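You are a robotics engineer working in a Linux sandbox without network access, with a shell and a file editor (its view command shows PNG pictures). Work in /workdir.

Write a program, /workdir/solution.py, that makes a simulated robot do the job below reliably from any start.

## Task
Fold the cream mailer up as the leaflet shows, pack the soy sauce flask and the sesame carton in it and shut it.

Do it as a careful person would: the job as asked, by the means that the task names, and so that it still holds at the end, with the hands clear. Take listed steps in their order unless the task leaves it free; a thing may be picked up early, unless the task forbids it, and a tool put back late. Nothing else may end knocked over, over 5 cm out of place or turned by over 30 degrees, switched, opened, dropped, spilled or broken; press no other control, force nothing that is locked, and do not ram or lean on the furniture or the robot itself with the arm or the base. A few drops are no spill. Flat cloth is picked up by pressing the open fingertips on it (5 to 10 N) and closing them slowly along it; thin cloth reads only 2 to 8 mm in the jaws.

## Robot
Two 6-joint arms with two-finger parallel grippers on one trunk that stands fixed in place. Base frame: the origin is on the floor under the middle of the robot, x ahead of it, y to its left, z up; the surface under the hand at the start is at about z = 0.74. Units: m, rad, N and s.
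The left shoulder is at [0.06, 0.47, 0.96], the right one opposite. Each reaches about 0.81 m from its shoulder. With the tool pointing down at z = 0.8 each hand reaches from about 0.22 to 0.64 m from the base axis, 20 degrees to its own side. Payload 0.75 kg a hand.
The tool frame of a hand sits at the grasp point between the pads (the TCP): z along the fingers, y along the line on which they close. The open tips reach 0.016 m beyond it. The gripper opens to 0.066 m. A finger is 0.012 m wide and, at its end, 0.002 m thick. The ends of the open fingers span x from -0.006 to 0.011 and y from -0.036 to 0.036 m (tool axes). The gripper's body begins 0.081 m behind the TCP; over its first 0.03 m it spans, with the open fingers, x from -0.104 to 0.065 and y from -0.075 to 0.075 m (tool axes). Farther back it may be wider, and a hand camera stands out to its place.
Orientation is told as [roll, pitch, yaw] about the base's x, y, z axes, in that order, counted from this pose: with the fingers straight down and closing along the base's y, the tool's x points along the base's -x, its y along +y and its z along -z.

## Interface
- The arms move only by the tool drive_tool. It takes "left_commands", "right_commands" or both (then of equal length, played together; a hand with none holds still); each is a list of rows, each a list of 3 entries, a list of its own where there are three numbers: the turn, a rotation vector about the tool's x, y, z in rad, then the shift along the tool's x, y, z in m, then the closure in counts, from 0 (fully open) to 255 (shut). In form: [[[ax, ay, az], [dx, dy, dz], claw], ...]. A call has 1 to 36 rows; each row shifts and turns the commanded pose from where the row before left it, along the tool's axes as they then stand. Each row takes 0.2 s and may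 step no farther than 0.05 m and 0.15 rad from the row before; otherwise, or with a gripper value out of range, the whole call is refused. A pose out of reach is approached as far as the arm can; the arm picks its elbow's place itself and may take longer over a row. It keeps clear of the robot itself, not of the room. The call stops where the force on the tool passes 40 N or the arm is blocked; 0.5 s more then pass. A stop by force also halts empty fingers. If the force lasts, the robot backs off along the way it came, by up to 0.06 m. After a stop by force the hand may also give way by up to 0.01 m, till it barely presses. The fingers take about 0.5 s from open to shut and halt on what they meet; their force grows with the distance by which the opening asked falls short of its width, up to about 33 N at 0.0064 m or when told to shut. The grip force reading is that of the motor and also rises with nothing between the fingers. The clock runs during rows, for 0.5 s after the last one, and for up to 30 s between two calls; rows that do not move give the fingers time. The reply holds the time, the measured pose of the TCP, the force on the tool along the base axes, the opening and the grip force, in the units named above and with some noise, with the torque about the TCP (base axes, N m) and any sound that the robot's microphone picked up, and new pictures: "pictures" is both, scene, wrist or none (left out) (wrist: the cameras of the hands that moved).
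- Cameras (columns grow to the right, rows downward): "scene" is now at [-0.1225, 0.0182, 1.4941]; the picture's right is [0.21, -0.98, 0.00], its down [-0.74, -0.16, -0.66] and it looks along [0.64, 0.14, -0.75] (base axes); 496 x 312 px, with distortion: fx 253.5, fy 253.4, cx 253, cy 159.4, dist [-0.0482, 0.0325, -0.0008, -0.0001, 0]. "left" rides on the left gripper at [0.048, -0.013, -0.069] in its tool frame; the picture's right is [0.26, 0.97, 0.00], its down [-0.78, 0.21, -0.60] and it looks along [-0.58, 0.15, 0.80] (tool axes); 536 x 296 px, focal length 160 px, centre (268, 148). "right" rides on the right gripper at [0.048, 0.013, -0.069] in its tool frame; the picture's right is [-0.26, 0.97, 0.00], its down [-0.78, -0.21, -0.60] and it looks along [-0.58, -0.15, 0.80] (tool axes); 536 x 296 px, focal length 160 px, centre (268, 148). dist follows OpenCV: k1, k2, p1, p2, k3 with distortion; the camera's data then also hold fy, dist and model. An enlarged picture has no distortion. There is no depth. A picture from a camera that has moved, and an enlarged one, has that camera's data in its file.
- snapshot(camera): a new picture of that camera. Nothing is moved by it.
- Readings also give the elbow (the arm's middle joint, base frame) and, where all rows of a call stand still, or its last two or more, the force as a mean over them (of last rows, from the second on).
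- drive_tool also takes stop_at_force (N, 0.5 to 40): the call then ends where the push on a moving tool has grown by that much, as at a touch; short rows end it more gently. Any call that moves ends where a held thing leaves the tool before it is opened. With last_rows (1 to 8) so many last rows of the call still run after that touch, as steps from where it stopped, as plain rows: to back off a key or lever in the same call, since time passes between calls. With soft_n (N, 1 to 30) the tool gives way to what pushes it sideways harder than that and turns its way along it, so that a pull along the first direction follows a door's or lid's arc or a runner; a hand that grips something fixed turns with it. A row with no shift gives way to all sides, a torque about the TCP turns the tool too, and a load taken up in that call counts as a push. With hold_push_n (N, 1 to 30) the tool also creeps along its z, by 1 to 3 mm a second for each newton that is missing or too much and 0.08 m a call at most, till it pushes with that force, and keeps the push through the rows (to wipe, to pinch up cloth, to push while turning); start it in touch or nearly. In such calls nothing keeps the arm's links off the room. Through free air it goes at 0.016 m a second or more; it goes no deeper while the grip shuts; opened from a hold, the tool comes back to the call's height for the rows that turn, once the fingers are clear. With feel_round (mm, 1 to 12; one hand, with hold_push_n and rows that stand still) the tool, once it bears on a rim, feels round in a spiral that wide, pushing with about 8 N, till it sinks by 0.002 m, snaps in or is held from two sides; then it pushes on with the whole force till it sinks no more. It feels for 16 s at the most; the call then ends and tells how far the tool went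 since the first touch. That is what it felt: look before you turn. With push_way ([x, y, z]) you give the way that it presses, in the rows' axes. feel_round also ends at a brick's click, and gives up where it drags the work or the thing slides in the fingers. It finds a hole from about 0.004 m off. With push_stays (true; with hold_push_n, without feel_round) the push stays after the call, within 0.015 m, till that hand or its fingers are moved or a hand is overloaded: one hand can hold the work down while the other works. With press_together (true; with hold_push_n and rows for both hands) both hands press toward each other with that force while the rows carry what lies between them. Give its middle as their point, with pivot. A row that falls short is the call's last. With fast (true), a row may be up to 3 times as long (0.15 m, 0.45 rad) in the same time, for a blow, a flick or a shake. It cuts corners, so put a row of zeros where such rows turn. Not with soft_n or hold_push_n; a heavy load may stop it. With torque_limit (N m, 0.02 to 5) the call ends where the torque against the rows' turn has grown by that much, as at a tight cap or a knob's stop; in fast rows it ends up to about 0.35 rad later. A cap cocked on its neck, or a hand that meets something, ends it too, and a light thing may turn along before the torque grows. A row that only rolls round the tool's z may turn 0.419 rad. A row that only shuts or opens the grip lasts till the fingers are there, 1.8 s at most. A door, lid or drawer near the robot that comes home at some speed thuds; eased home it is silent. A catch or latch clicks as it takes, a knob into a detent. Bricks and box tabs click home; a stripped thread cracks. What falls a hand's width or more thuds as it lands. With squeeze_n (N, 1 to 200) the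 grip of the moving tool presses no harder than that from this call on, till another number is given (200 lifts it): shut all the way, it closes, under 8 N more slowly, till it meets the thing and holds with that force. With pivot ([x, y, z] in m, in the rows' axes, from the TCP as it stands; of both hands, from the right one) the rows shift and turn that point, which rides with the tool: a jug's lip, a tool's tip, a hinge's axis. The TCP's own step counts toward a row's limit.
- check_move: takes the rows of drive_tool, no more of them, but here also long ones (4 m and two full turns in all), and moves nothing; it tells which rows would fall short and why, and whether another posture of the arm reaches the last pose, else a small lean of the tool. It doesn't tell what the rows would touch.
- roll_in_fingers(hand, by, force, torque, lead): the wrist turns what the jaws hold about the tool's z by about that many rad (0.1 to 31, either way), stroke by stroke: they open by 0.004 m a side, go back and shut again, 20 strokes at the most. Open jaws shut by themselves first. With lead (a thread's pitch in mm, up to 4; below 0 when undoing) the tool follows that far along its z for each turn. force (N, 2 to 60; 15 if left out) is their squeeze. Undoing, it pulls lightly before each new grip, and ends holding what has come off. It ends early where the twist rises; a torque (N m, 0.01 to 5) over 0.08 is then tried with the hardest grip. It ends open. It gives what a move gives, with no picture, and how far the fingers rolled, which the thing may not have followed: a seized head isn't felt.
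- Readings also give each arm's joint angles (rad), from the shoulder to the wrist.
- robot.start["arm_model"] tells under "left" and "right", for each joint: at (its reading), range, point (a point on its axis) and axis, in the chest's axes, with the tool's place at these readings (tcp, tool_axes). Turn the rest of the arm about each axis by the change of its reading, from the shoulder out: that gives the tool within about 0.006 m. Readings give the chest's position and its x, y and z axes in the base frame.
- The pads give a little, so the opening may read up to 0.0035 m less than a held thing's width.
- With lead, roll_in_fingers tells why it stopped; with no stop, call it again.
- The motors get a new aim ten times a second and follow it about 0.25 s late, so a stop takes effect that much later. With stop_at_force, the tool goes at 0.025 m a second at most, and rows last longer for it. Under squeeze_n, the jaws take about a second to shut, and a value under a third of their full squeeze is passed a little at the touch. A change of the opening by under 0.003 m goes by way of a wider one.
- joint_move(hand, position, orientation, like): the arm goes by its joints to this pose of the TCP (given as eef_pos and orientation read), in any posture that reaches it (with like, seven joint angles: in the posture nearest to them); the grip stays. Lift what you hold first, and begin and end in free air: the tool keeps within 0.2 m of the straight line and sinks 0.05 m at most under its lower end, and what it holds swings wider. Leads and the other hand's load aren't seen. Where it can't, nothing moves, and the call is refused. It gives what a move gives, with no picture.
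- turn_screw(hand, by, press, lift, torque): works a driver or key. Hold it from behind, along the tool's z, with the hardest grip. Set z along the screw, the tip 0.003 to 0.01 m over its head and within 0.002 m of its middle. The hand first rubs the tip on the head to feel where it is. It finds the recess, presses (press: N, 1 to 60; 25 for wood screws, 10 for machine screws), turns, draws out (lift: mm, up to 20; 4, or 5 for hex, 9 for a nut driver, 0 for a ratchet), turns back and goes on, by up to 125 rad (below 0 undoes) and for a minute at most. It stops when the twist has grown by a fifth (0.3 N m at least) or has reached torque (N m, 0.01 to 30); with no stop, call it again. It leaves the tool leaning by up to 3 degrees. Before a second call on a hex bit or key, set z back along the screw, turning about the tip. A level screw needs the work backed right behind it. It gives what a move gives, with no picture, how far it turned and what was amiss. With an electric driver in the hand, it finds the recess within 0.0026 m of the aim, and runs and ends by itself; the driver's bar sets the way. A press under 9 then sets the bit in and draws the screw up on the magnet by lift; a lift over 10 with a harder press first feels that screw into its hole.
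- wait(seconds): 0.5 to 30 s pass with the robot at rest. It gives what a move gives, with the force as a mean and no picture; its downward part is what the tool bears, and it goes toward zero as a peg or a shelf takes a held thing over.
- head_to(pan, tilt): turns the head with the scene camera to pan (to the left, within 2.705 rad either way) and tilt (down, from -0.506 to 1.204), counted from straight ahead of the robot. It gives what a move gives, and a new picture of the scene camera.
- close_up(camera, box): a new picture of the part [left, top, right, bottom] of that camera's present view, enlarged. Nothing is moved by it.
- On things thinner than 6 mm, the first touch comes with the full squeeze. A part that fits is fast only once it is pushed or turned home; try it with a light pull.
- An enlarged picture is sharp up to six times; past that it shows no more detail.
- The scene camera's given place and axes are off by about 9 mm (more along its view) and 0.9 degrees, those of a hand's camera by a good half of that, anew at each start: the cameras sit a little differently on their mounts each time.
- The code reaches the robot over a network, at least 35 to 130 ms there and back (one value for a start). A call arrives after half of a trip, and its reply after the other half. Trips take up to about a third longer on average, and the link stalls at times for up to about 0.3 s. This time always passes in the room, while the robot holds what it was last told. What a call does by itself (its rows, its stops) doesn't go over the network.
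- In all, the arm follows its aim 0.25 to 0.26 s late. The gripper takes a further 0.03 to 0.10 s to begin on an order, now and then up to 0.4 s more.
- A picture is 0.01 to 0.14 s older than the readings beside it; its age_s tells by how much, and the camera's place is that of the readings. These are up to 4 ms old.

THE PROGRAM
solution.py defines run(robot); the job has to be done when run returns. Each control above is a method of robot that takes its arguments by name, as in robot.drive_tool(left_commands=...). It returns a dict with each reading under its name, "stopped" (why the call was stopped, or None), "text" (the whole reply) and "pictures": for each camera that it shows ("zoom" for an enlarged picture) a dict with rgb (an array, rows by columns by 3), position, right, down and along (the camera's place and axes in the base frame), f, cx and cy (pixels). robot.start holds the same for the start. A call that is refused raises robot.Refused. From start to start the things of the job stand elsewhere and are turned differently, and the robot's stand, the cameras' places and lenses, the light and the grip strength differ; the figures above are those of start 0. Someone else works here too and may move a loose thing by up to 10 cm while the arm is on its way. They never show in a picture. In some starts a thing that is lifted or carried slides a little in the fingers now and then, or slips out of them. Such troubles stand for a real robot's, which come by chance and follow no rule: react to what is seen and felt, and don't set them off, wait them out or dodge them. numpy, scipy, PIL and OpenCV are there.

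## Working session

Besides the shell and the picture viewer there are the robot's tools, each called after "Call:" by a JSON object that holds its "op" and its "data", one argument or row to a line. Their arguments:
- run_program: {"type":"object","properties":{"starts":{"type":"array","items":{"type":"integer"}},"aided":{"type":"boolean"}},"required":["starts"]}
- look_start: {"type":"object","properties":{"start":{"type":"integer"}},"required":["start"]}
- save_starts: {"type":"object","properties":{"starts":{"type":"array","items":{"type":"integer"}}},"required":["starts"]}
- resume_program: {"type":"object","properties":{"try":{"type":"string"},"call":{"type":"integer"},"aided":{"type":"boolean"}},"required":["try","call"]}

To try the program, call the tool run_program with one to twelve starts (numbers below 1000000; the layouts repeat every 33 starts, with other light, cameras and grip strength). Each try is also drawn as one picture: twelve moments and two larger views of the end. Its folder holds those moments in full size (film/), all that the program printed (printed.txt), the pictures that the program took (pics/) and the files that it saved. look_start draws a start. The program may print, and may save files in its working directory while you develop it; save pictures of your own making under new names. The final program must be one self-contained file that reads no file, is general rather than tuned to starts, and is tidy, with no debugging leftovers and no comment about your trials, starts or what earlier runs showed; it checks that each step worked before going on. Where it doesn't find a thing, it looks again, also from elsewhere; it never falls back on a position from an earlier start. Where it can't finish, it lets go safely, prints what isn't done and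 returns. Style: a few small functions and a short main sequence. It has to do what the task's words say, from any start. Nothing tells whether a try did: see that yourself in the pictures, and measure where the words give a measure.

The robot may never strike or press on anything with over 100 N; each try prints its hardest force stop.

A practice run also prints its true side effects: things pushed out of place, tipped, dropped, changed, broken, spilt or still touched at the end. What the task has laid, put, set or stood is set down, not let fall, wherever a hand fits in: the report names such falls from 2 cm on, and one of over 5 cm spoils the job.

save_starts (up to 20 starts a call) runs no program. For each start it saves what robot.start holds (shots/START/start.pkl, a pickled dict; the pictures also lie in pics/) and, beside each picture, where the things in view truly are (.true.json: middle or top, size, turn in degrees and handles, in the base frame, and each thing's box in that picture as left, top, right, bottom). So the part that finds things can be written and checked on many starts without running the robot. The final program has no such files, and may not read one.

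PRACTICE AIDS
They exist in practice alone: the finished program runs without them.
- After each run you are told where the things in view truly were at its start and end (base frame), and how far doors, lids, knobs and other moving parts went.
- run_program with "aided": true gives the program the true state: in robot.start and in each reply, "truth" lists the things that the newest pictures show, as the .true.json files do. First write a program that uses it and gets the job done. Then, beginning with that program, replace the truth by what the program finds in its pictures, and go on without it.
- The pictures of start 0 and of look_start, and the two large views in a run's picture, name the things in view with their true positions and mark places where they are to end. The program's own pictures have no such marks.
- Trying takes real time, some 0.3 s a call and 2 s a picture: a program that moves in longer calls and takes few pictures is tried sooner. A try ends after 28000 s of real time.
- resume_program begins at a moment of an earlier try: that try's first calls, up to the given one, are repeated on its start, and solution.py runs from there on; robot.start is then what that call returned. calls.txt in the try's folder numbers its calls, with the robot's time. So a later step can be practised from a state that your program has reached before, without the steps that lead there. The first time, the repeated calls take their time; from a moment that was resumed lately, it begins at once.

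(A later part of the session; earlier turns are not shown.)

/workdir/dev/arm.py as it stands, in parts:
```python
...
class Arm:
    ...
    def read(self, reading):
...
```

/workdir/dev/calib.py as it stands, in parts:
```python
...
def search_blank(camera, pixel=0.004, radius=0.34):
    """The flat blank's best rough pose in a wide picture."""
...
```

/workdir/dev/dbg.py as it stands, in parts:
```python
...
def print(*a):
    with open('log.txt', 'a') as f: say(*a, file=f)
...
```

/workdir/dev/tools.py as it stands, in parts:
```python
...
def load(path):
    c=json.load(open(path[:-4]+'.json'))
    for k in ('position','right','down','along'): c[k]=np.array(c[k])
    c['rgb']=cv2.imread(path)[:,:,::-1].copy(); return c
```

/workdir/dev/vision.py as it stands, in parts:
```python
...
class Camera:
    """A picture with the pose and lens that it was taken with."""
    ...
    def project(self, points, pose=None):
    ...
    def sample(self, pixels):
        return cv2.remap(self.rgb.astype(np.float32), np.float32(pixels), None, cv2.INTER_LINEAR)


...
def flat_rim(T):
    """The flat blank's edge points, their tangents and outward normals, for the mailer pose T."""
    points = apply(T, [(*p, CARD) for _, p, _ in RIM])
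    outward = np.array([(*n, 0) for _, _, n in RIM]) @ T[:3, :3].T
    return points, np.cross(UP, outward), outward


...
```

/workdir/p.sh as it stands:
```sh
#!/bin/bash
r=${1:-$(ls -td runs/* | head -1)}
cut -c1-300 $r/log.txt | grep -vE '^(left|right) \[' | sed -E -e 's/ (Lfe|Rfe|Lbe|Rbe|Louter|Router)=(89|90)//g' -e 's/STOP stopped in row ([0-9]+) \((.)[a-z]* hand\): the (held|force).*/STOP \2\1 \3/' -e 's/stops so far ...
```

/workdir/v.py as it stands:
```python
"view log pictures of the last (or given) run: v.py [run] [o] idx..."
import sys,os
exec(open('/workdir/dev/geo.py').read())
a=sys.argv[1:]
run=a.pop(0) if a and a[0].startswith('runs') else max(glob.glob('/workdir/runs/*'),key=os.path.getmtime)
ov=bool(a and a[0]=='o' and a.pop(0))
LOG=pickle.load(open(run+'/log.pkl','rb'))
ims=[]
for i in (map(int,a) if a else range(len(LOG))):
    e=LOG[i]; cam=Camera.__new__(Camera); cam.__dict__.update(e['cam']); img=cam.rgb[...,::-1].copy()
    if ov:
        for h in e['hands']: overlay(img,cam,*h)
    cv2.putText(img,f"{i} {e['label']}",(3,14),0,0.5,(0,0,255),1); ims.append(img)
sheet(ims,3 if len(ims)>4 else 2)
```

View /workdir/runs/056_start5/film.png

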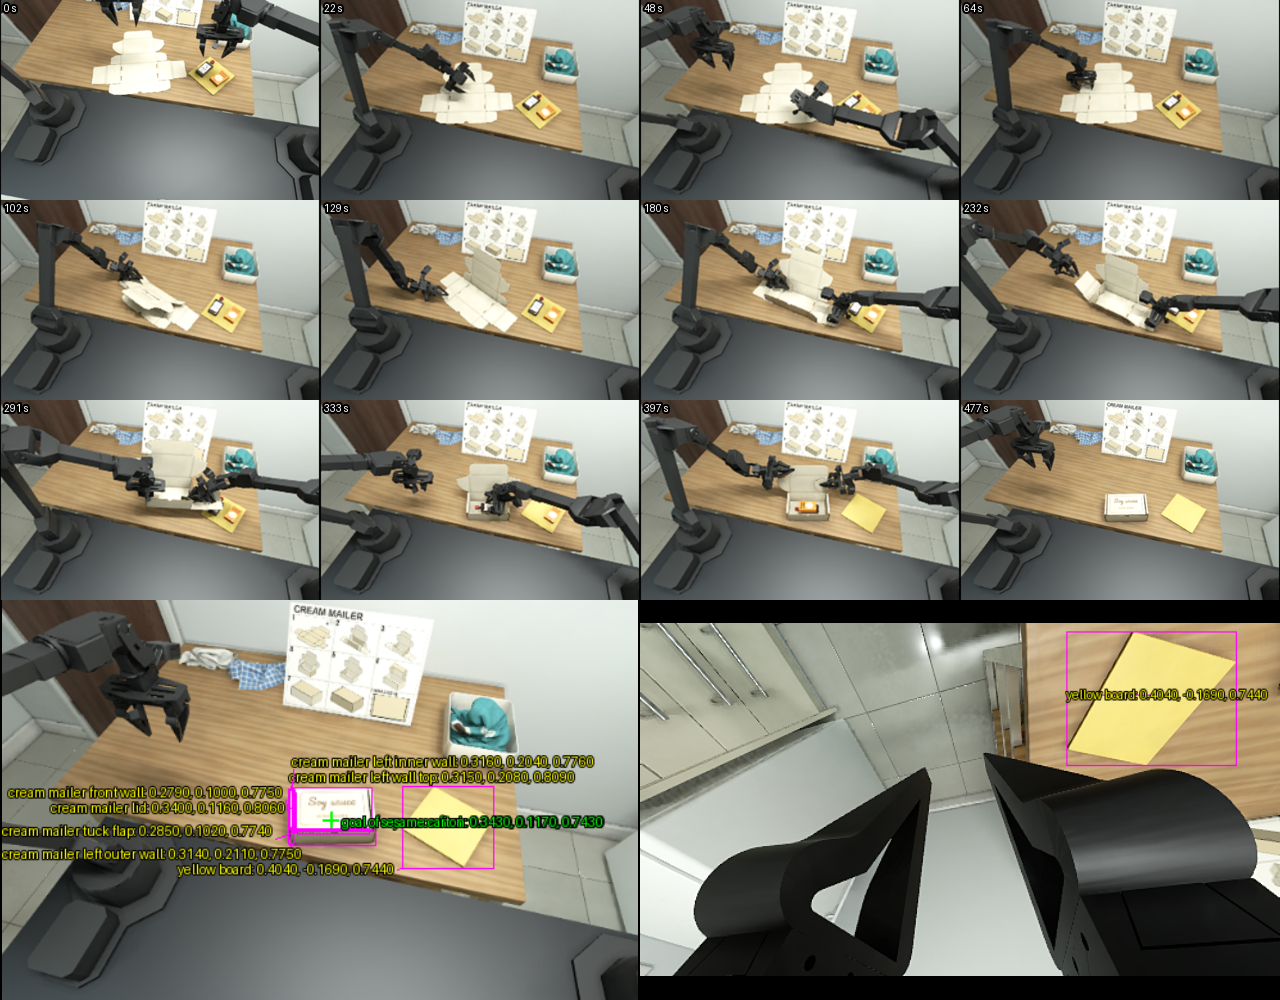

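```bash
cd /workdir; cp solution.py dev/aided_056.py; ./p.sh runs/056_start10 | cut -c1-200 | sed -n 6,16p; ./p.sh runs/056_start5 | cut -c1-220 | sed -E 's/ (Ltop|Rtop|Linner|Rinner)=(8[0-5]|9[4-9])//g' | sed -n '4,200p'
```

```text
4 over | 61s @368,177,741 10/0 | L [90 121 103] R [-168 -598 261]
5 raised | 73s @369,175,742 10/0 Lbe=26 | L [89 134 85] R [-170 -598 260]
6 around | 80s @369,175,742 10/0 Lbe=26 | L [95 117 27] R [-173 -595 260] >> 0.0498
7 pinched | 81s @370,170,742 10/0 Lbe=45 | L [96 116 27] R [-174 -595 260] >> 0.0018
8 peak | 90s @441,184,744 -15/2 Lbe=-21 back=146 Rbe=-19 | L [33 126 38] R [34 -644 260]
9 held | 90s @441,184,748 -15/3 Lbe=-25 back=147 Rbe=-26 | L [33 126 38] R [34 -644 260]
10 released | 108s @438,188,741 -19/0 back=87 Rbe=-12 | L [54 175 77] R [34 -645 261] >> STOP l3 held >> Traceback (most recent call last): >>  File "solution.py", line 1200, in run >>  job(robot) >> 
2 calibrated | 58s @373,225,741 15/0 | L [-17 234 261] R [-242 -639 261]
3 wide | soy sauce flask [0.447, -0.108, 0.759] -126.0/0 sesame carton [0.395, -0.178, 0.758] -133.0/0 >> place [0.415 0.191] -27.0 0.22 9 0.012 >> place [0.379 0.191] -17.0 0.2 0.21 0.008 >> place [0.351 0.111] 12.0 0.3
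4 over | 60s @373,225,741 15/0 | L [90 122 103] R [-243 -639 261]
5 raised | 72s @374,225,742 15/0 Lbe=26 | L [90 135 87] R [-244 -639 261]
6 around | 79s @374,225,742 15/0 Lbe=26 | L [95 117 28] R [-247 -638 260] >> 0.0501
7 pinched | 80s @375,222,742 15/0 Lbe=45 | L [96 116 28] R [-247 -638 260] >> 0.0021
8 peak | 89s @408,184,744 -26/2 Lbe=-18 back=144 Rbe=-16 | L [32 126 37] R [182 -626 260]
9 held | 89s @406,185,745 -26/2 Lbe=-20 back=145 Rbe=-20 | L [32 126 37] R [182 -626 260]
10 released | 107s @408,189,741 -30/0 back=85 Rbe=-9 | L [54 173 78] R [182 -625 261]
11 raised | 124s @407,187,742 -29/0 Lfe=27 back=83 | L [-92 133 87] R [234 -609 261]
12 around | 129s @407,187,742 -29/0 Lfe=27 back=83 | L [-96 117 27] R [224 -611 261] >> 0.0508
13 pinched | 130s @406,183,742 -28/0 Lfe=46 back=81 | L [-95 117 27] R [224 -611 261] >> 0.0021
14 peak | 139s @381,179,742 -19/0 Lfe=-17 front=144 back=80 Rfe=-16 | L [-27 126 33] R [114 -636 261]
15 held | 139s @382,179,743 -19/1 Lfe=-18 front=145 back=80 Rfe=-19 | L [-27 126 33] R [114 -636 261]
16 released | 158s @385,181,742 -12/0 front=86 back=78 Rfe=-8 | L [-58 172 78] R [114 -636 261]
17 held | 165s @385,181,742 -12/0 Rinner=6 Rfe=-8 Rbe=-9 | L [-52 179 79] R [-2 -188 9]
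18 back ear | 172s @384,181,742 -12/0 Lbe=152 Rinner=6 back=71 Rfe=-8 Rbe=-9 | L [45 62 30] R [-4 -189 9]
19 ear done | 182s @384,181,742 -12/0 Rinner=6 Rfe=-8 Rbe=-9 | L [30 164 104] R [-4 -188 9]
20 front ear | 187s @384,181,742 -12/0 Lfe=161 Rinner=6 front=71 Rfe=-8 Rbe=-9 back=70 | L [-45 65 29] R [-3 -188 9]
21 ear done | 197s @384,181,742 -12/0 Rinner=6 Rfe=-8 Rbe=-9 Lfe=97 | L [-29 162 104] R [-3 -188 9]
22 lid | 205s @382,182,742 -13/0 Rbe=-9 Lfe=97 back=74 | L [-28 162 106] R [93 -63 129] >> 0.0019
23 held | 207s @384,182,742 -14/0 Lfe=97 Rbe=-9 back=78 | L [-28 162 107] R [85 -64 131]
24 pinched | 213s @373,179,762 -13/9 Linner=9 Ltop=8 Rbe=-11 back=81 Lfe=97 Router=8 | L [-21 195 69] R [75 -88 140] >> 0.0019
25 stage 1 | 218s @376,181,741 -13/0 Linner=10 Ltop=10 Lfe=97 Rbe=-8 back=78 front=73 | L [-18 84 108] R [79 -65 131]
26 back nudged | 220s @375,183,742 -14/0 Linner=10 Ltop=10 Lfe=97 tuck flap=-7 Rbe=-8 back=87 front=73 | L [-17 84 108] R [53 -65 134]
27 let go | 227s @370,183,741 -15/0 Rbe=-8 Louter=49 Lfe=97 | L [-29 192 129] R [58 -164 149]
28 held | 233s @371,184,742 -15/0 Rbe=-8 Rfe=-6 Louter=48 Lfe=97 | L [-18 194 131] R [-1 -188 5]
29 nudged | 237s @372,184,742 -15/0 Lfe=97 front=92 Rfe=-6 Rbe=-8 Louter=48 back=85 | L [-68 51 47] R [-1 -189 5]
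30 released | 239s @373,184,742 -15/0 Rfe=-6 Rbe=-8 front=86 Lfe=97 Louter=48 | L [-88 50 131] R [-1 -189 5]
31 145 | 247s @373,184,742 -15/0 Lfe=91 Linner=45 Rfe=-6 front=86 Rbe=-8 | L [-21 87 42] R [-2 -190 5] >> STOP l3 held
32 closed | 252s @372,184,743 -15/1 Linner=109 Ltop=71 Rfe=-6 Rbe=-8 front=86 | L [-15 95 30] R [-2 -190 5] >> 0.0092 [5.4 -2.8 -2.8]
33 dragged | 253s @371,184,741 -15/0 Rfe=-6 Rbe=-8 front=86 back=86 | L [-19 96 10] R [-2 -190 5] heard: click, click >> 0.0092 [2.9 -1.9 4.9]
34 eased | 254s @371,184,742 -15/0 Rfe=-6 Rbe=-8 front=86 back=86 | L [-22 97 8] R [-2 -190 5] >> 0.0124 [1.2 -0.3 -3.3]
35 left done | 259s @373,183,747 -15/1 front=86 back=86 Rfe=-6 | L [-17 95 25] R [25 -288 203]
36 aloft | 262s @352,107,854 13/2 front=86 Rfe=-6 back=86 | L [-19 96 25] R [-75 -197 98]
37 back ear | 268s @355,108,855 14/1 Rbe=144 back=86 front=86 Rfe=-6 | L [-17 96 25] R [39 -63 25]
38 ear done | 278s @354,107,854 14/2 front=86 Rbe=85 Rfe=-6 | L [-19 96 25] R [24 -163 95]
39 front ear | 284s @350,105,853 12/2 Rfe=144 Rbe=85 front=86 back=86 | L [-20 95 24] R [-36 -69 25]
40 ear done | 293s @350,105,853 12/2 front=86 Rfe=85 Rbe=85 | L [-19 96 25] R [-23 -163 96]
41 under | 296s @351,105,853 12/2 front=86 back=86 | L [-18 96 25] R [-29 -219 -39]
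42 down | 299s @348,109,743 13/1 Rinner=8 Rtop=9 Router=37 front=86 Rfe=85 back=86 | L [-18 96 18] R [-27 -183 75] >> [-0.0019 -0.0017]
43 145 | 302s @349,112,741 13/0 Rinner=43 front=86 | L [-18 97 17] R [-21 -85 43] >> STOP r3 held
44 closed | 308s @348,110,742 13/0 Rinner=109 Rtop=71 front=86 | L [-19 96 17] R [-16 -95 28] >> 0.0087 [2.9 6.2 -1.7]
45 dragged | 310s @347,108,741 12/0 Rinner=100 front=86 back=86 | L [-19 94 17] R [-23 -97 5] heard: click, click >> 0.0098 [0.3 -1.8 5.7]
46 eased | 311s @347,108,741 12/0 front=86 back=86 | L [-19 94 17] R [-22 -97 5] >> 0.0121 [-0.4 3.2 3.5]
47 open | 315s @347,109,741 12/0 | L [4 289 154] R [-79 -288 145]
48 wide | soy sauce flask [0.424, -0.131, 0.759] -112.0/0 sesame carton [0.389, -0.21, 0.758] -119.0/0
49 hover | soy sauce flask [0.424, -0.131, 0.759] -112.0/0 sesame carton [0.389, -0.21, 0.758] -119.0/0
50 around | soy sauce flask [0.424, -0.131, 0.759] -112.0/0 sesame carton [0.389, -0.21, 0.758] -119.0/0
51 lifted | soy sauce flask [0.422, -0.133, 0.855] -112.0/1 sesame carton [0.389, -0.21, 0.758] -119.0/0 >> 0.0495
52 in | 333s @349,109,741 13/0 front=86 back=86 | L [1 292 153] R [1 5 22] >> 0.0495
53 let go | 334s @348,108,741 13/0 front=85 back=86 | L [1 292 153] R [1 6 23]
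54 packed | 337s @348,108,741 13/0 front=85 back=86 | L [1 292 153] R [-15 -148 102]
55 wide | soy sauce flask [0.347, 0.112, 0.754] 13.0/0 sesame carton [0.389, -0.21, 0.758] -119.0/0
56 hover | soy sauce flask [0.347, 0.112, 0.754] 13.0/0 sesame carton [0.389, -0.21, 0.758] -119.0/0
57 around | soy sauce flask [0.347, 0.112, 0.754] 13.0/0 sesame carton [0.389, -0.21, 0.758] -119.0/0
58 lifted | soy sauce flask [0.347, 0.112, 0.754] 13.0/0 sesame carton [0.389, -0.212, 0.86] -119.0/1 >> 0.0502
59 in | 355s @348,108,741 13/0 back=86 front=85 | L [4 293 153] R [2 4 41] >> 0.0502
60 let go | 357s @348,108,741 13/0 back=86 front=85 | L [4 293 153] R [3 5 42]
61 packed | 359s @348,108,741 13/0 front=85 back=86 | L [4 293 153] R [-15 -147 102]
62 lid | 367s @347,108,742 13/1 | L [69 64 131] R [-16 -147 102] >> 0.0021
63 held | 367s @347,108,742 13/1 | L [69 64 131] R [-16 -147 102]
64 wing 30 | 373s @347,108,743 13/1 Rwing=29 back=86 | L [70 63 131] R [63 -130 135] >> 1.4
65 wing 60 | 376s @346,108,743 13/1 Rwing=65 back=86 | L [70 63 131] R [53 -110 138] >> 0.6
66 wing 90 | 378s @346,108,743 13/1 Rwing=94 back=86 | L [70 63 131] R [48 -88 140] >> 0.6
67 wing 120 | 381s @346,108,743 13/1 Rwing=118 back=86 | L [70 63 131] R [49 -69 140] >> 0.9
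68 wing 150 | 384s @344,109,743 11/1 Rwing=148 back=86 | L [69 62 131] R [54 -53 137] >> 1.1
69 squeezed | 390s @346,108,743 13/1 Rwing=172 back=85 | L [70 62 130] R [66 -52 137] >> 0.0076
70 held | 393s @347,108,742 13/0 Rwing=172 back=85 | L [66 173 151] R [65 -53 126]
71 flap pinched | 397s @347,109,742 13/0 Rwing=172 back=85 front=85 | L [69 61 215] R [66 -51 127] >> 0.0022
72 flap creased | 403s @348,110,742 13/1 Rwing=172 Lwing=-17 lid=5 tuck flap=126 back=85 | L [40 61 163] R [65 -50 126] >> 0.0022
73 flap | 407s @348,110,742 13/0 Rwing=172 tuck flap=64 back=85 front=85 | L [34 160 196] R [65 -50 126]
74 wing 30 | 414s @348,110,741 13/0 Rwing=172 Lwing=32 tuck flap=64 back=85 | L [60 127 137] R [63 -52 126] >> -1.2
75 wing 60 | 416s @348,110,741 13/0 Rwing=172 Lwing=66 tuck flap=64 back=85 | L [52 110 138] R [63 -52 126] >> -0.4
76 wing 90 | 419s @348,110,742 13/0 Rwing=172 Lwing=96 tuck flap=64 back=85 | L [49 88 136] R [64 -52 126] >> -0.3
77 wing 120 | 422s @348,110,742 13/0 Rwing=172 Lwing=122 tuck flap=64 back=85 | L [50 68 134] R [64 -52 126] >> -0.6
78 wing 150 | 423s @347,109,742 13/0 Rwing=172 Lwing=152 tuck flap=64 back=85 | L [54 53 134] R [63 -52 126] >> -0.7
79 squeezed | 430s @349,110,742 12/0 Rwing=172 Lwing=172 tuck flap=64 back=85 | L [66 50 134] R [65 -53 126] >> 0.0079
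80 wings | 433s @346,110,741 13/0 Lwing=102 Rwing=104 | L [48 177 158] R [50 -178 158]
81 pinned | 437s @346,110,741 13/0 Rwing=104 Lwing=102 front=85 back=85 | L [47 177 158] R [-29 -94 72]
82 pinned | 437s @346,110,741 13/0 Rwing=104 Lwing=102 front=85 back=85 | L [47 177 158] R [-29 -94 72]
83 astride | 444s @346,110,741 13/0 tuck flap=64 Rwing=104 Lwing=102 front=85 back=85 | L [70 1 178] R [-29 -94 71]
84 leaning | 448s @339,112,741 17/0 tuck flap=70 Rwing=103 lid=30 Lwing=102 front=85 back=91 | L [-15 0 150] R [-28 -94 71] >> -1.3
85 tuck 42 85 | 450s @338,112,741 17/0 tuck flap=94 Rwing=103 lid=38 Lwing=101 front=85 back=91 | L [-25 -2 132] R [-28 -94 71] >> 0.0528 0.0522 0.0
86 tuck 51 112 | 453s @338,112,741 17/0 tuck flap=115 Rwing=103 lid=46 Lwing=101 front=85 back=91 | L [-29 -1 116] R [-28 -94 71] >> 0.0417 0.0405 0.9
87 tuck 60 112 | 455s @338,112,741 17/0 tuck flap=115 Rwing=103 lid=59 front=85 Lwing=101 back=90 | L [-34 -1 99] R [-28 -94 71] >> 0.0423 0.0405 1.5
88 tuck 68 108 | 457s @342,113,741 15/0 tuck flap=115 Rwing=103 lid=68 front=85 Lwing=101 back=89 | L [-31 3 85] R [-28 -95 69] >> 0.0448 0.0424 0.8
89 let go | 459s @342,113,741 15/0 tuck flap=98 Rwing=103 lid=66 front=85 Lwing=101 | L [-42 1 89] R [-28 -95 69]
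90 unpinned | 461s @342,113,741 15/0 tuck flap=98 lid=74 front=85 Rwing=103 Lwing=101 | L [-49 1 84] R [-35 -144 103]
91 pressed | 462s @342,113,741 15/0 lid=92 tuck flap=88 front=85 Rwing=103 Lwing=101 | L [-54 0 70] R [-36 -144 103]
92 shut | 472s @339,116,741 15/0 Rwing=103 lid=92 front=85 tuck flap=88 Lwing=101 | L [-56 0 188] R [-37 -144 104]
93 end | 477s @339,116,741 15/0 Lwing=101 lid=92 back=90 tuck flap=88 front=85 | L [41 329 262] R [-173 -547 261]
```

```bash
cd /workdir; python3 - <<'E'
import pickle
L=pickle.load(open('runs/056_start8/log.pkl','rb'))
print([(i,e['label']) for i,e in enumerate(L)])
E
python3 v.py runs/056_start8 4 5 10 11 16 17 19 21 23 27 30 35
```

```text
[(0, 'start'), (1, 'calibrated'), (2, 'calibrated'), (3, 'wide'), (4, 'over'), (5, 'raised'), (6, 'around'), (7, 'pinched'), (8, 'peak'), (9, 'held'), (10, 'released'), (11, 'raised'), (12, 'around'), (13, 'pinched'), (14, 'peak'), (15, 'held'), (16, 'released'), (17, 'held'), (18, 'back ear'), (19, 'ear done'), (20, 'front ear'), (21, 'ear done'), (22, 'lid'), (23, 'held'), (24, 'pinched'), (25, 'stage 1'), (26, 'back nudged'), (27, 'let go'), (28, 'held'), (29, 'nudged'), (30, 'released'), (31, '145'), (32, 'closed'), (33, 'dragged'), (34, 'eased'), (35, 'left done'), (36, 'aloft'), (37, 'back ear'), (38, 'ear done'), (39, 'front ear'), (40, 'ear done'), (41, 'under'), (42, 'down'), (43, '145'), (44, 'closed'), (45, 'dragged'), (46, 'eased'), (47, 'open'), (48, 'wide'), (49, 'hover'), (50, 'around'), (51, 'lifted'), (52, 'in'), (53, 'let go'), (54, 'packed'), (55, 'wide'), (56, 'hover'), (57, 'around'), (58, 'lifted'), (59, 'in'), (60, 'let go'), (61, 'packed'), (62, 'lid'), (63, 'held'), (64, 'wing 30'), (65, 'wing 60'), (66, 'wing 90'), (67, 'wing 120'), (68, 'wing 150'), (69, 'squeezed'),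 (70, 'held'), (71, 'flap pinched'), (72, 'flap creased'), (73, 'flap'), (74, 'wing 30'), (75, 'wing 60'), (76, 'wing 90'), (77, 'wing 120'), (78, 'wing 150'), (79, 'squeezed'), (80, 'wings'), (81, 'pinned'), (82, 'pinned'), (83, 'astride'), (84, 'leaning'), (85, 'tuck 42 85'), (86, 'tuck 51 112'), (87, 'tuck 60 112'), (88, 'tuck 68 108'), (89, 'let go'), (90, 'unpinned'), (91, 'pressed'), (92, 'shut'), (93, 'end')]
```

View /tmp/a.png

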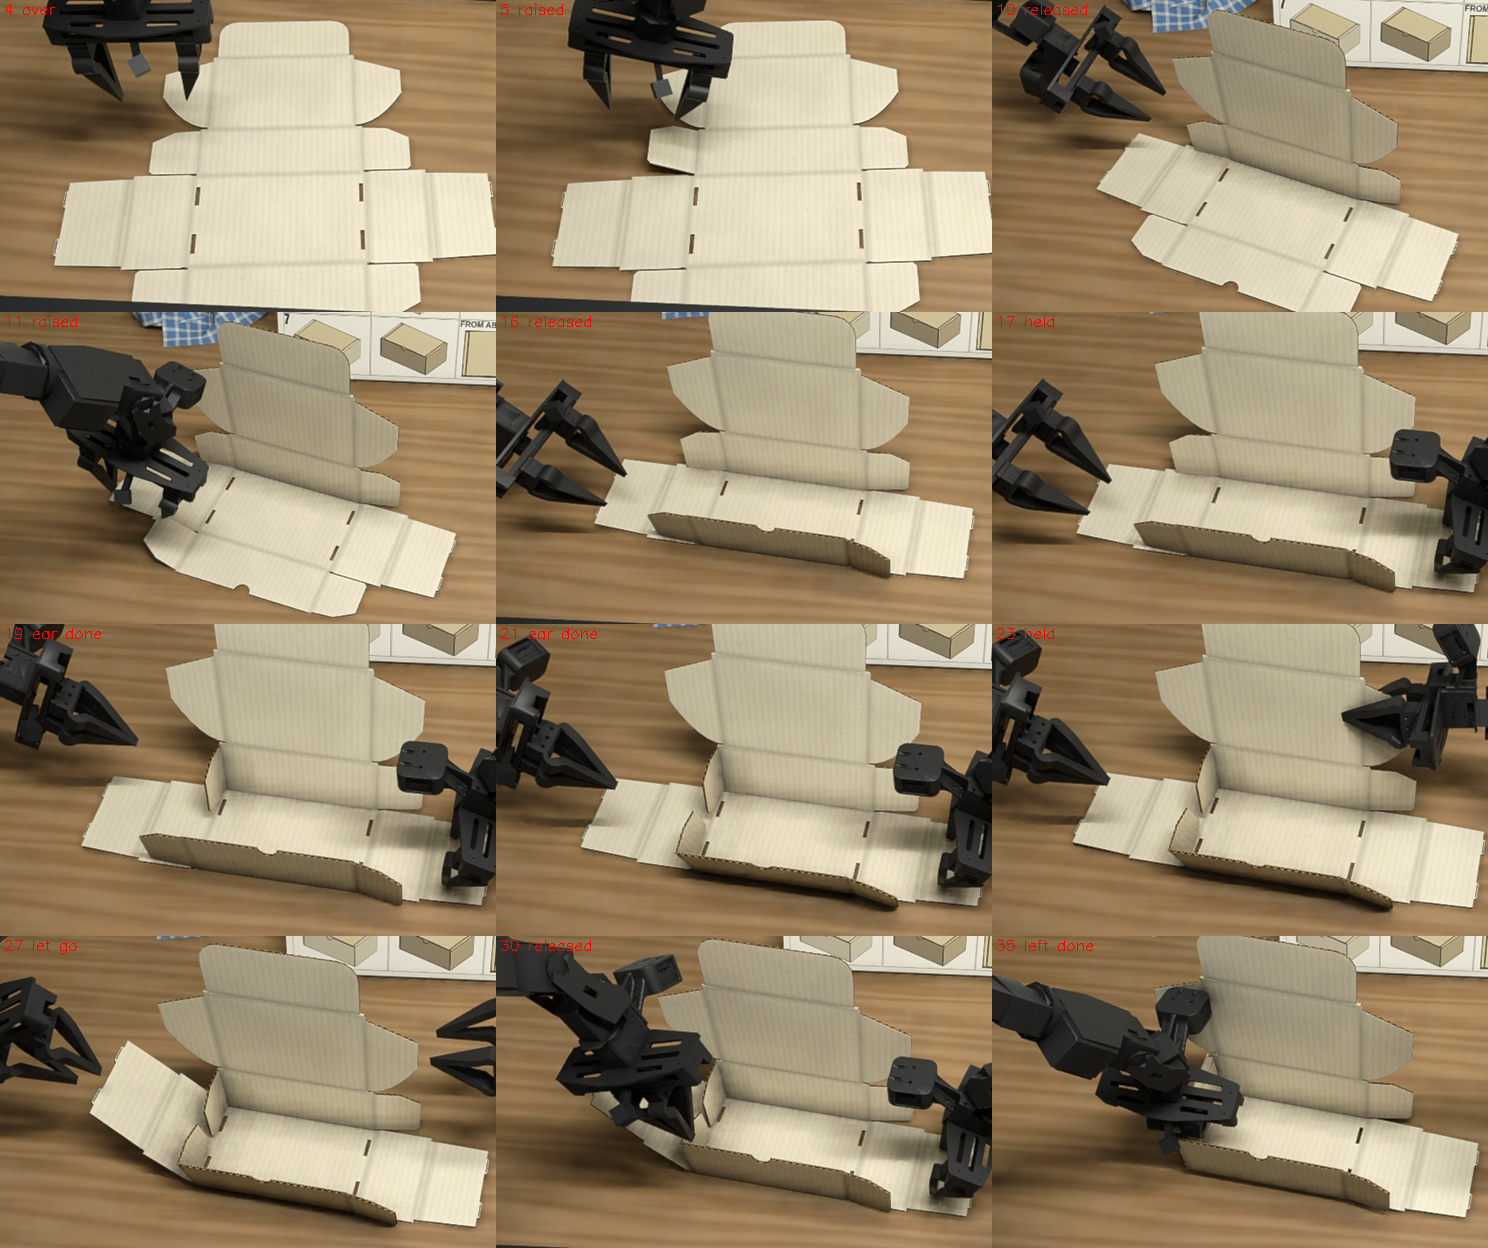

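```bash
cd /workdir; python3 v.py runs/056_start8 38 40 42 47 54 61 63 70 73 80 88 93
```

```text
(no output)
```

View /tmp/a.png

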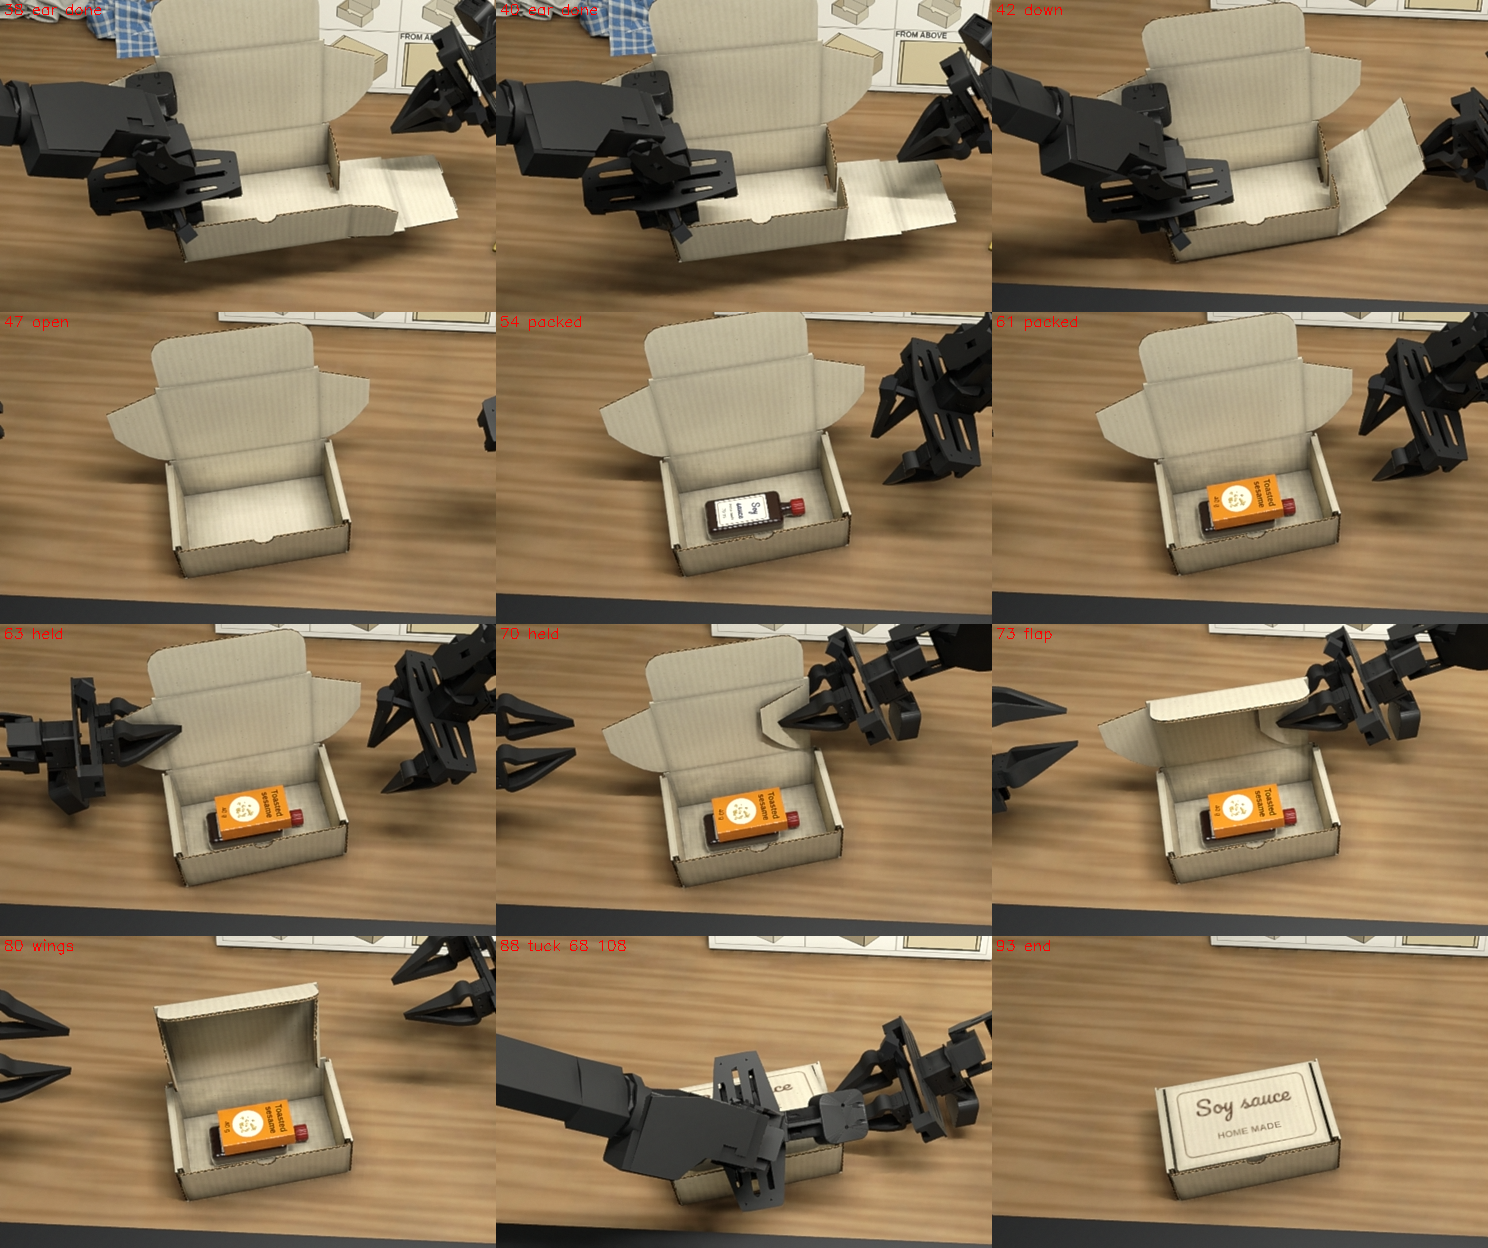

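```bash
cd /workdir; cat > /tmp/c.py <<'E'
import pickle,cv2,numpy as np
rows=[]
for r in ('056_start4','056_start5','056_start6','056_start7'):
    L=pickle.load(open(f'runs/{r}/log.pkl','rb'))
    e=[e for e in L if e['label']=='open'][0]
    rgb=e['cam']['rgb'].astype(np.float32)+1
    l=np.log(rgb)
    a=l[...,2]-l[...,0]; b=l[...,1]-l[...,0]
    n=lambda x,lo,hi: cv2.cvtColor(np.uint8(np.clip((x-lo)/(hi-lo),0,1)*255),cv2.COLOR_GRAY2BGR)
    rows.append(np.hstack([e['cam']['rgb'][...,::-1],n(a,-1.1,0.1),n(b,-0.5,0.1)]))
cv2.imwrite('/tmp/a.png',np.vstack(rows))
E
python3 /tmp/c.py
```

```text
(no output)
```

View /tmp/a.png

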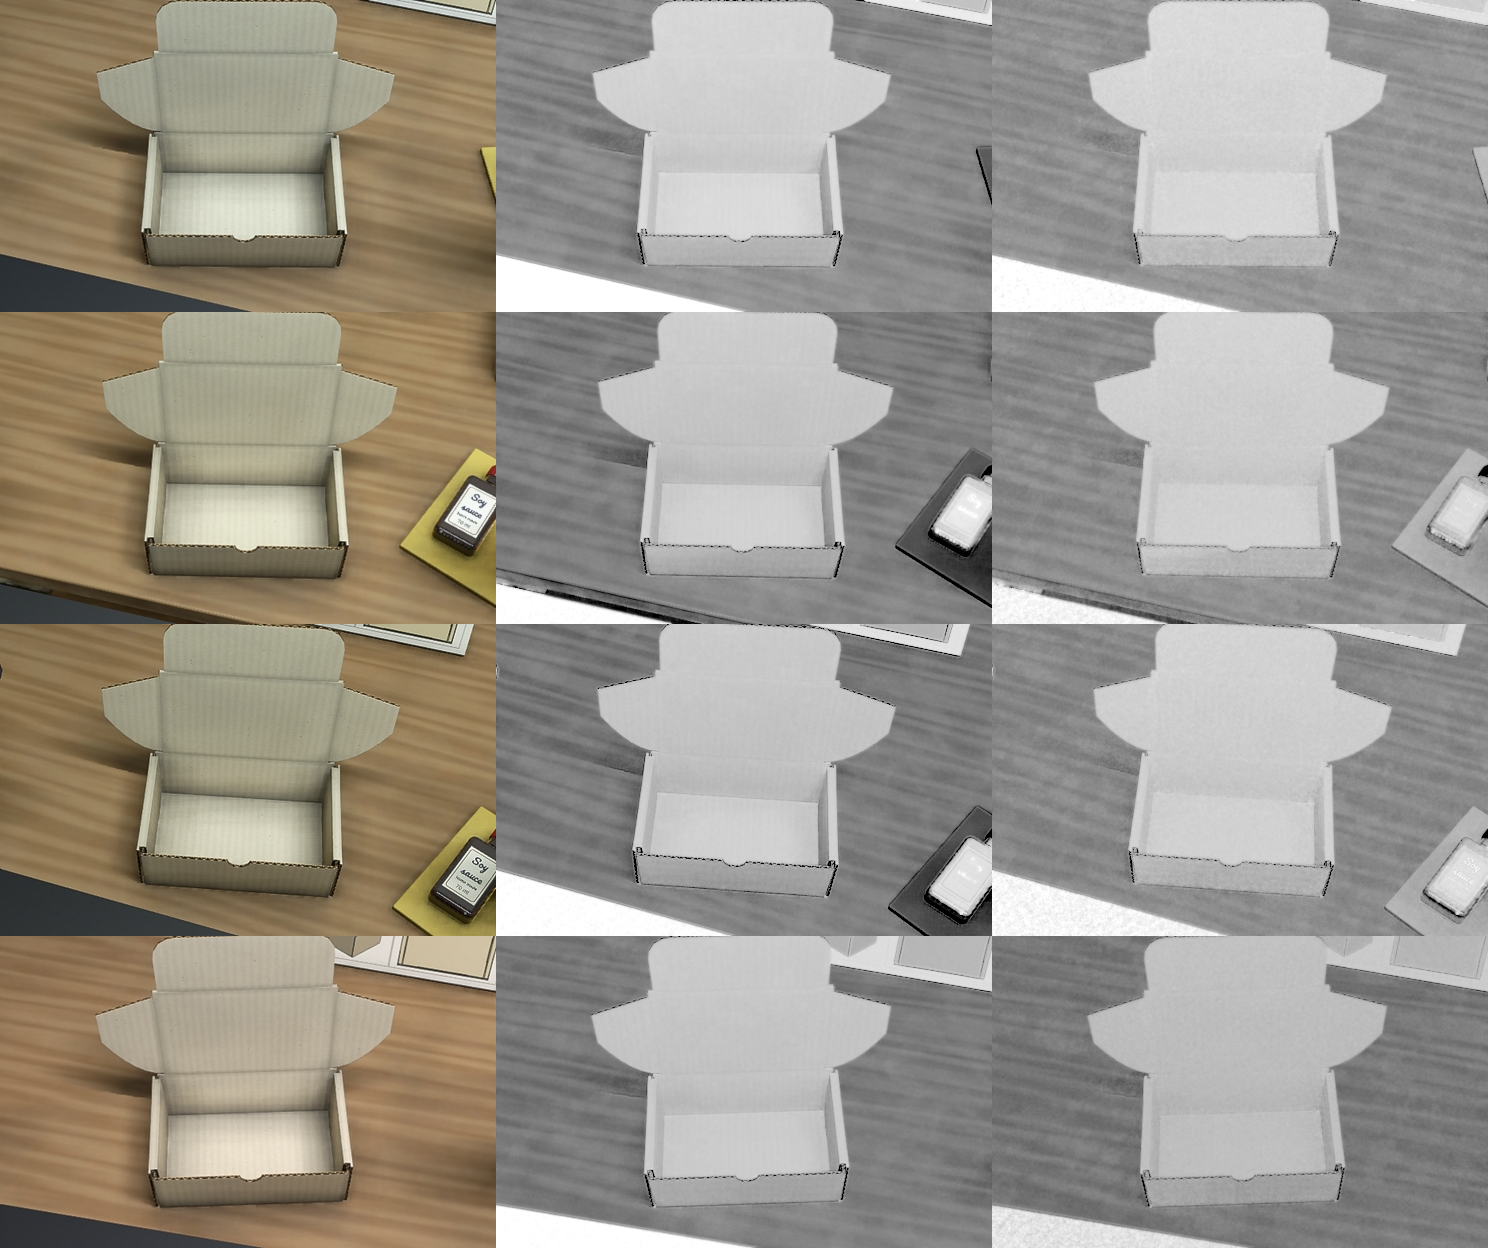

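```bash
cd /workdir; cat > /tmp/c.py <<'E'
import pickle,os
os.chdir('/workdir/dev')
for f in 'head model vision arm calib'.split(): exec(open(f+'.py').read())
LAY=pickle.load(open('/workdir/dev/layouts.pkl','rb'))
np.set_printoptions(precision=2,suppress=True,linewidth=200)
for n,l in LAY.items():
    st=pickle.load(open(f'/workdir/shots/{n}/start.pkl','rb'))
    cam=Camera(st['pictures']['scene']); M=search_blank(cam)
    pts,_,out=flat_rim(M)
    ins=cam.sample(cam.project(pts-0.015*out)[None])[0]+1; o=cam.sample(cam.project(pts+0.02*out)[None])[0]+1
    t=lambda c:np.log(c[:,2]/c[:,0])
    rob=cam.rgb[:110].reshape(-1,3).astype(float)+1; rob=rob[(rob.max(1)<55)&(t(rob)>-0.3)]
    w=np.median(t(o))
    print(n,'card',np.median(ins,0),'wood',np.median(o,0),'wood tint %.2f'%w,'card +%.2f'%(np.median(t(ins))-w),'robot +%.2f'%(np.median(t(rob))-w), np.median(rob,0))
E
python3 /tmp/c.py
```

```text
0 card [235.34 228.69 198.52] wood [173.25 145.02  98.15] wood tint -0.55 card +0.38 robot +0.47 [41. 42. 38.]
1 card [212.94 204.31 170.2 ] wood [143.73 116.69  76.1 ] wood tint -0.61 card +0.39 robot +0.41 [20. 20. 16.]
2 card [218.73 211.46 191.89] wood [153.55 127.92  93.47] wood tint -0.51 card +0.38 robot +0.51 [25. 27. 26.]
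3 card [217.65 220.1  203.48] wood [155.13 133.02  99.47] wood tint -0.40 card +0.34 robot +0.52 [26. 29. 29.]
4 card [213.37 216.25 200.58] wood [152.36 130.76  97.5 ] wood tint -0.43 card +0.37 robot +0.56 [23. 27. 27.]
5 card [241.   245.09 232.78] wood [191.75 170.03 126.12] wood tint -0.42 card +0.38 robot +0.46 [30. 33. 31.]
6 card [216.02 215.54 193.95] wood [154.38 130.27  92.65] wood tint -0.49 card +0.38 robot +0.53 [32. 36. 34.]
7 card [223.66 213.98 196.55] wood [152.65 122.88  91.74] wood tint -0.47 card +0.34 robot +0.52 [34. 35. 36.]
8 card [217.86 209.84 183.44] wood [149.12 120.67  84.93] wood tint -0.54 card +0.36 robot +0.48 [40.  40.5 37. ]
9 card [221.63 214.56 191.18] wood [158.52 131.47  94.35] wood tint -0.52 card +0.38 robot +0.50 [30. 31. 29.]
10 card [218.37 214.04 190.46] wood [151.22 125.63  89.48] wood tint -0.52 card +0.38 robot +0.52 [24. 26. 24.]
11 card [222.77 221.53 207.39] wood [160.27 137.96 105.77] wood tint -0.38 card +0.32 robot +0.51 [24. 27. 28.]
12 card [213.58 204.31 175.67] wood [146.23 116.31  77.81] wood tint -0.57 card +0.38 robot +0.44 [33. 33. 29.]
13 card [245.16 232.09 206.05] wood [190.29 153.39 108.56] wood tint -0.54 card +0.39 robot +0.45 [33. 32. 30.]
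14 card [236.98 235.81 215.61] wood [172.48 144.64 108.6 ] wood tint -0.40 card +0.37 robot +0.44 [28. 31. 30.]
15 card [210.83 207.31 180.37] wood [149.98 127.37  88.38] wood tint -0.51 card +0.36 robot +0.44 [25. 26. 24.]
16 card [255.75 255.61 240.31] wood [204.69 172.45 122.39] wood tint -0.49 card +0.43 robot +0.41 [35. 35. 33.]
17 card [198.8  192.56 163.52] wood [137.38 114.89  76.74] wood tint -0.58 card +0.38 robot +0.49 [33. 34. 30.]
18 card [254.1  248.04 223.86] wood [182.65 150.62 108.42] wood tint -0.49 card +0.37 robot +0.47 [46. 47. 45.]
19 card [222.45 218.55 205.69] wood [162.06 133.83 101.24] wood tint -0.40 card +0.33 robot +0.48 [29. 31. 32.]
```

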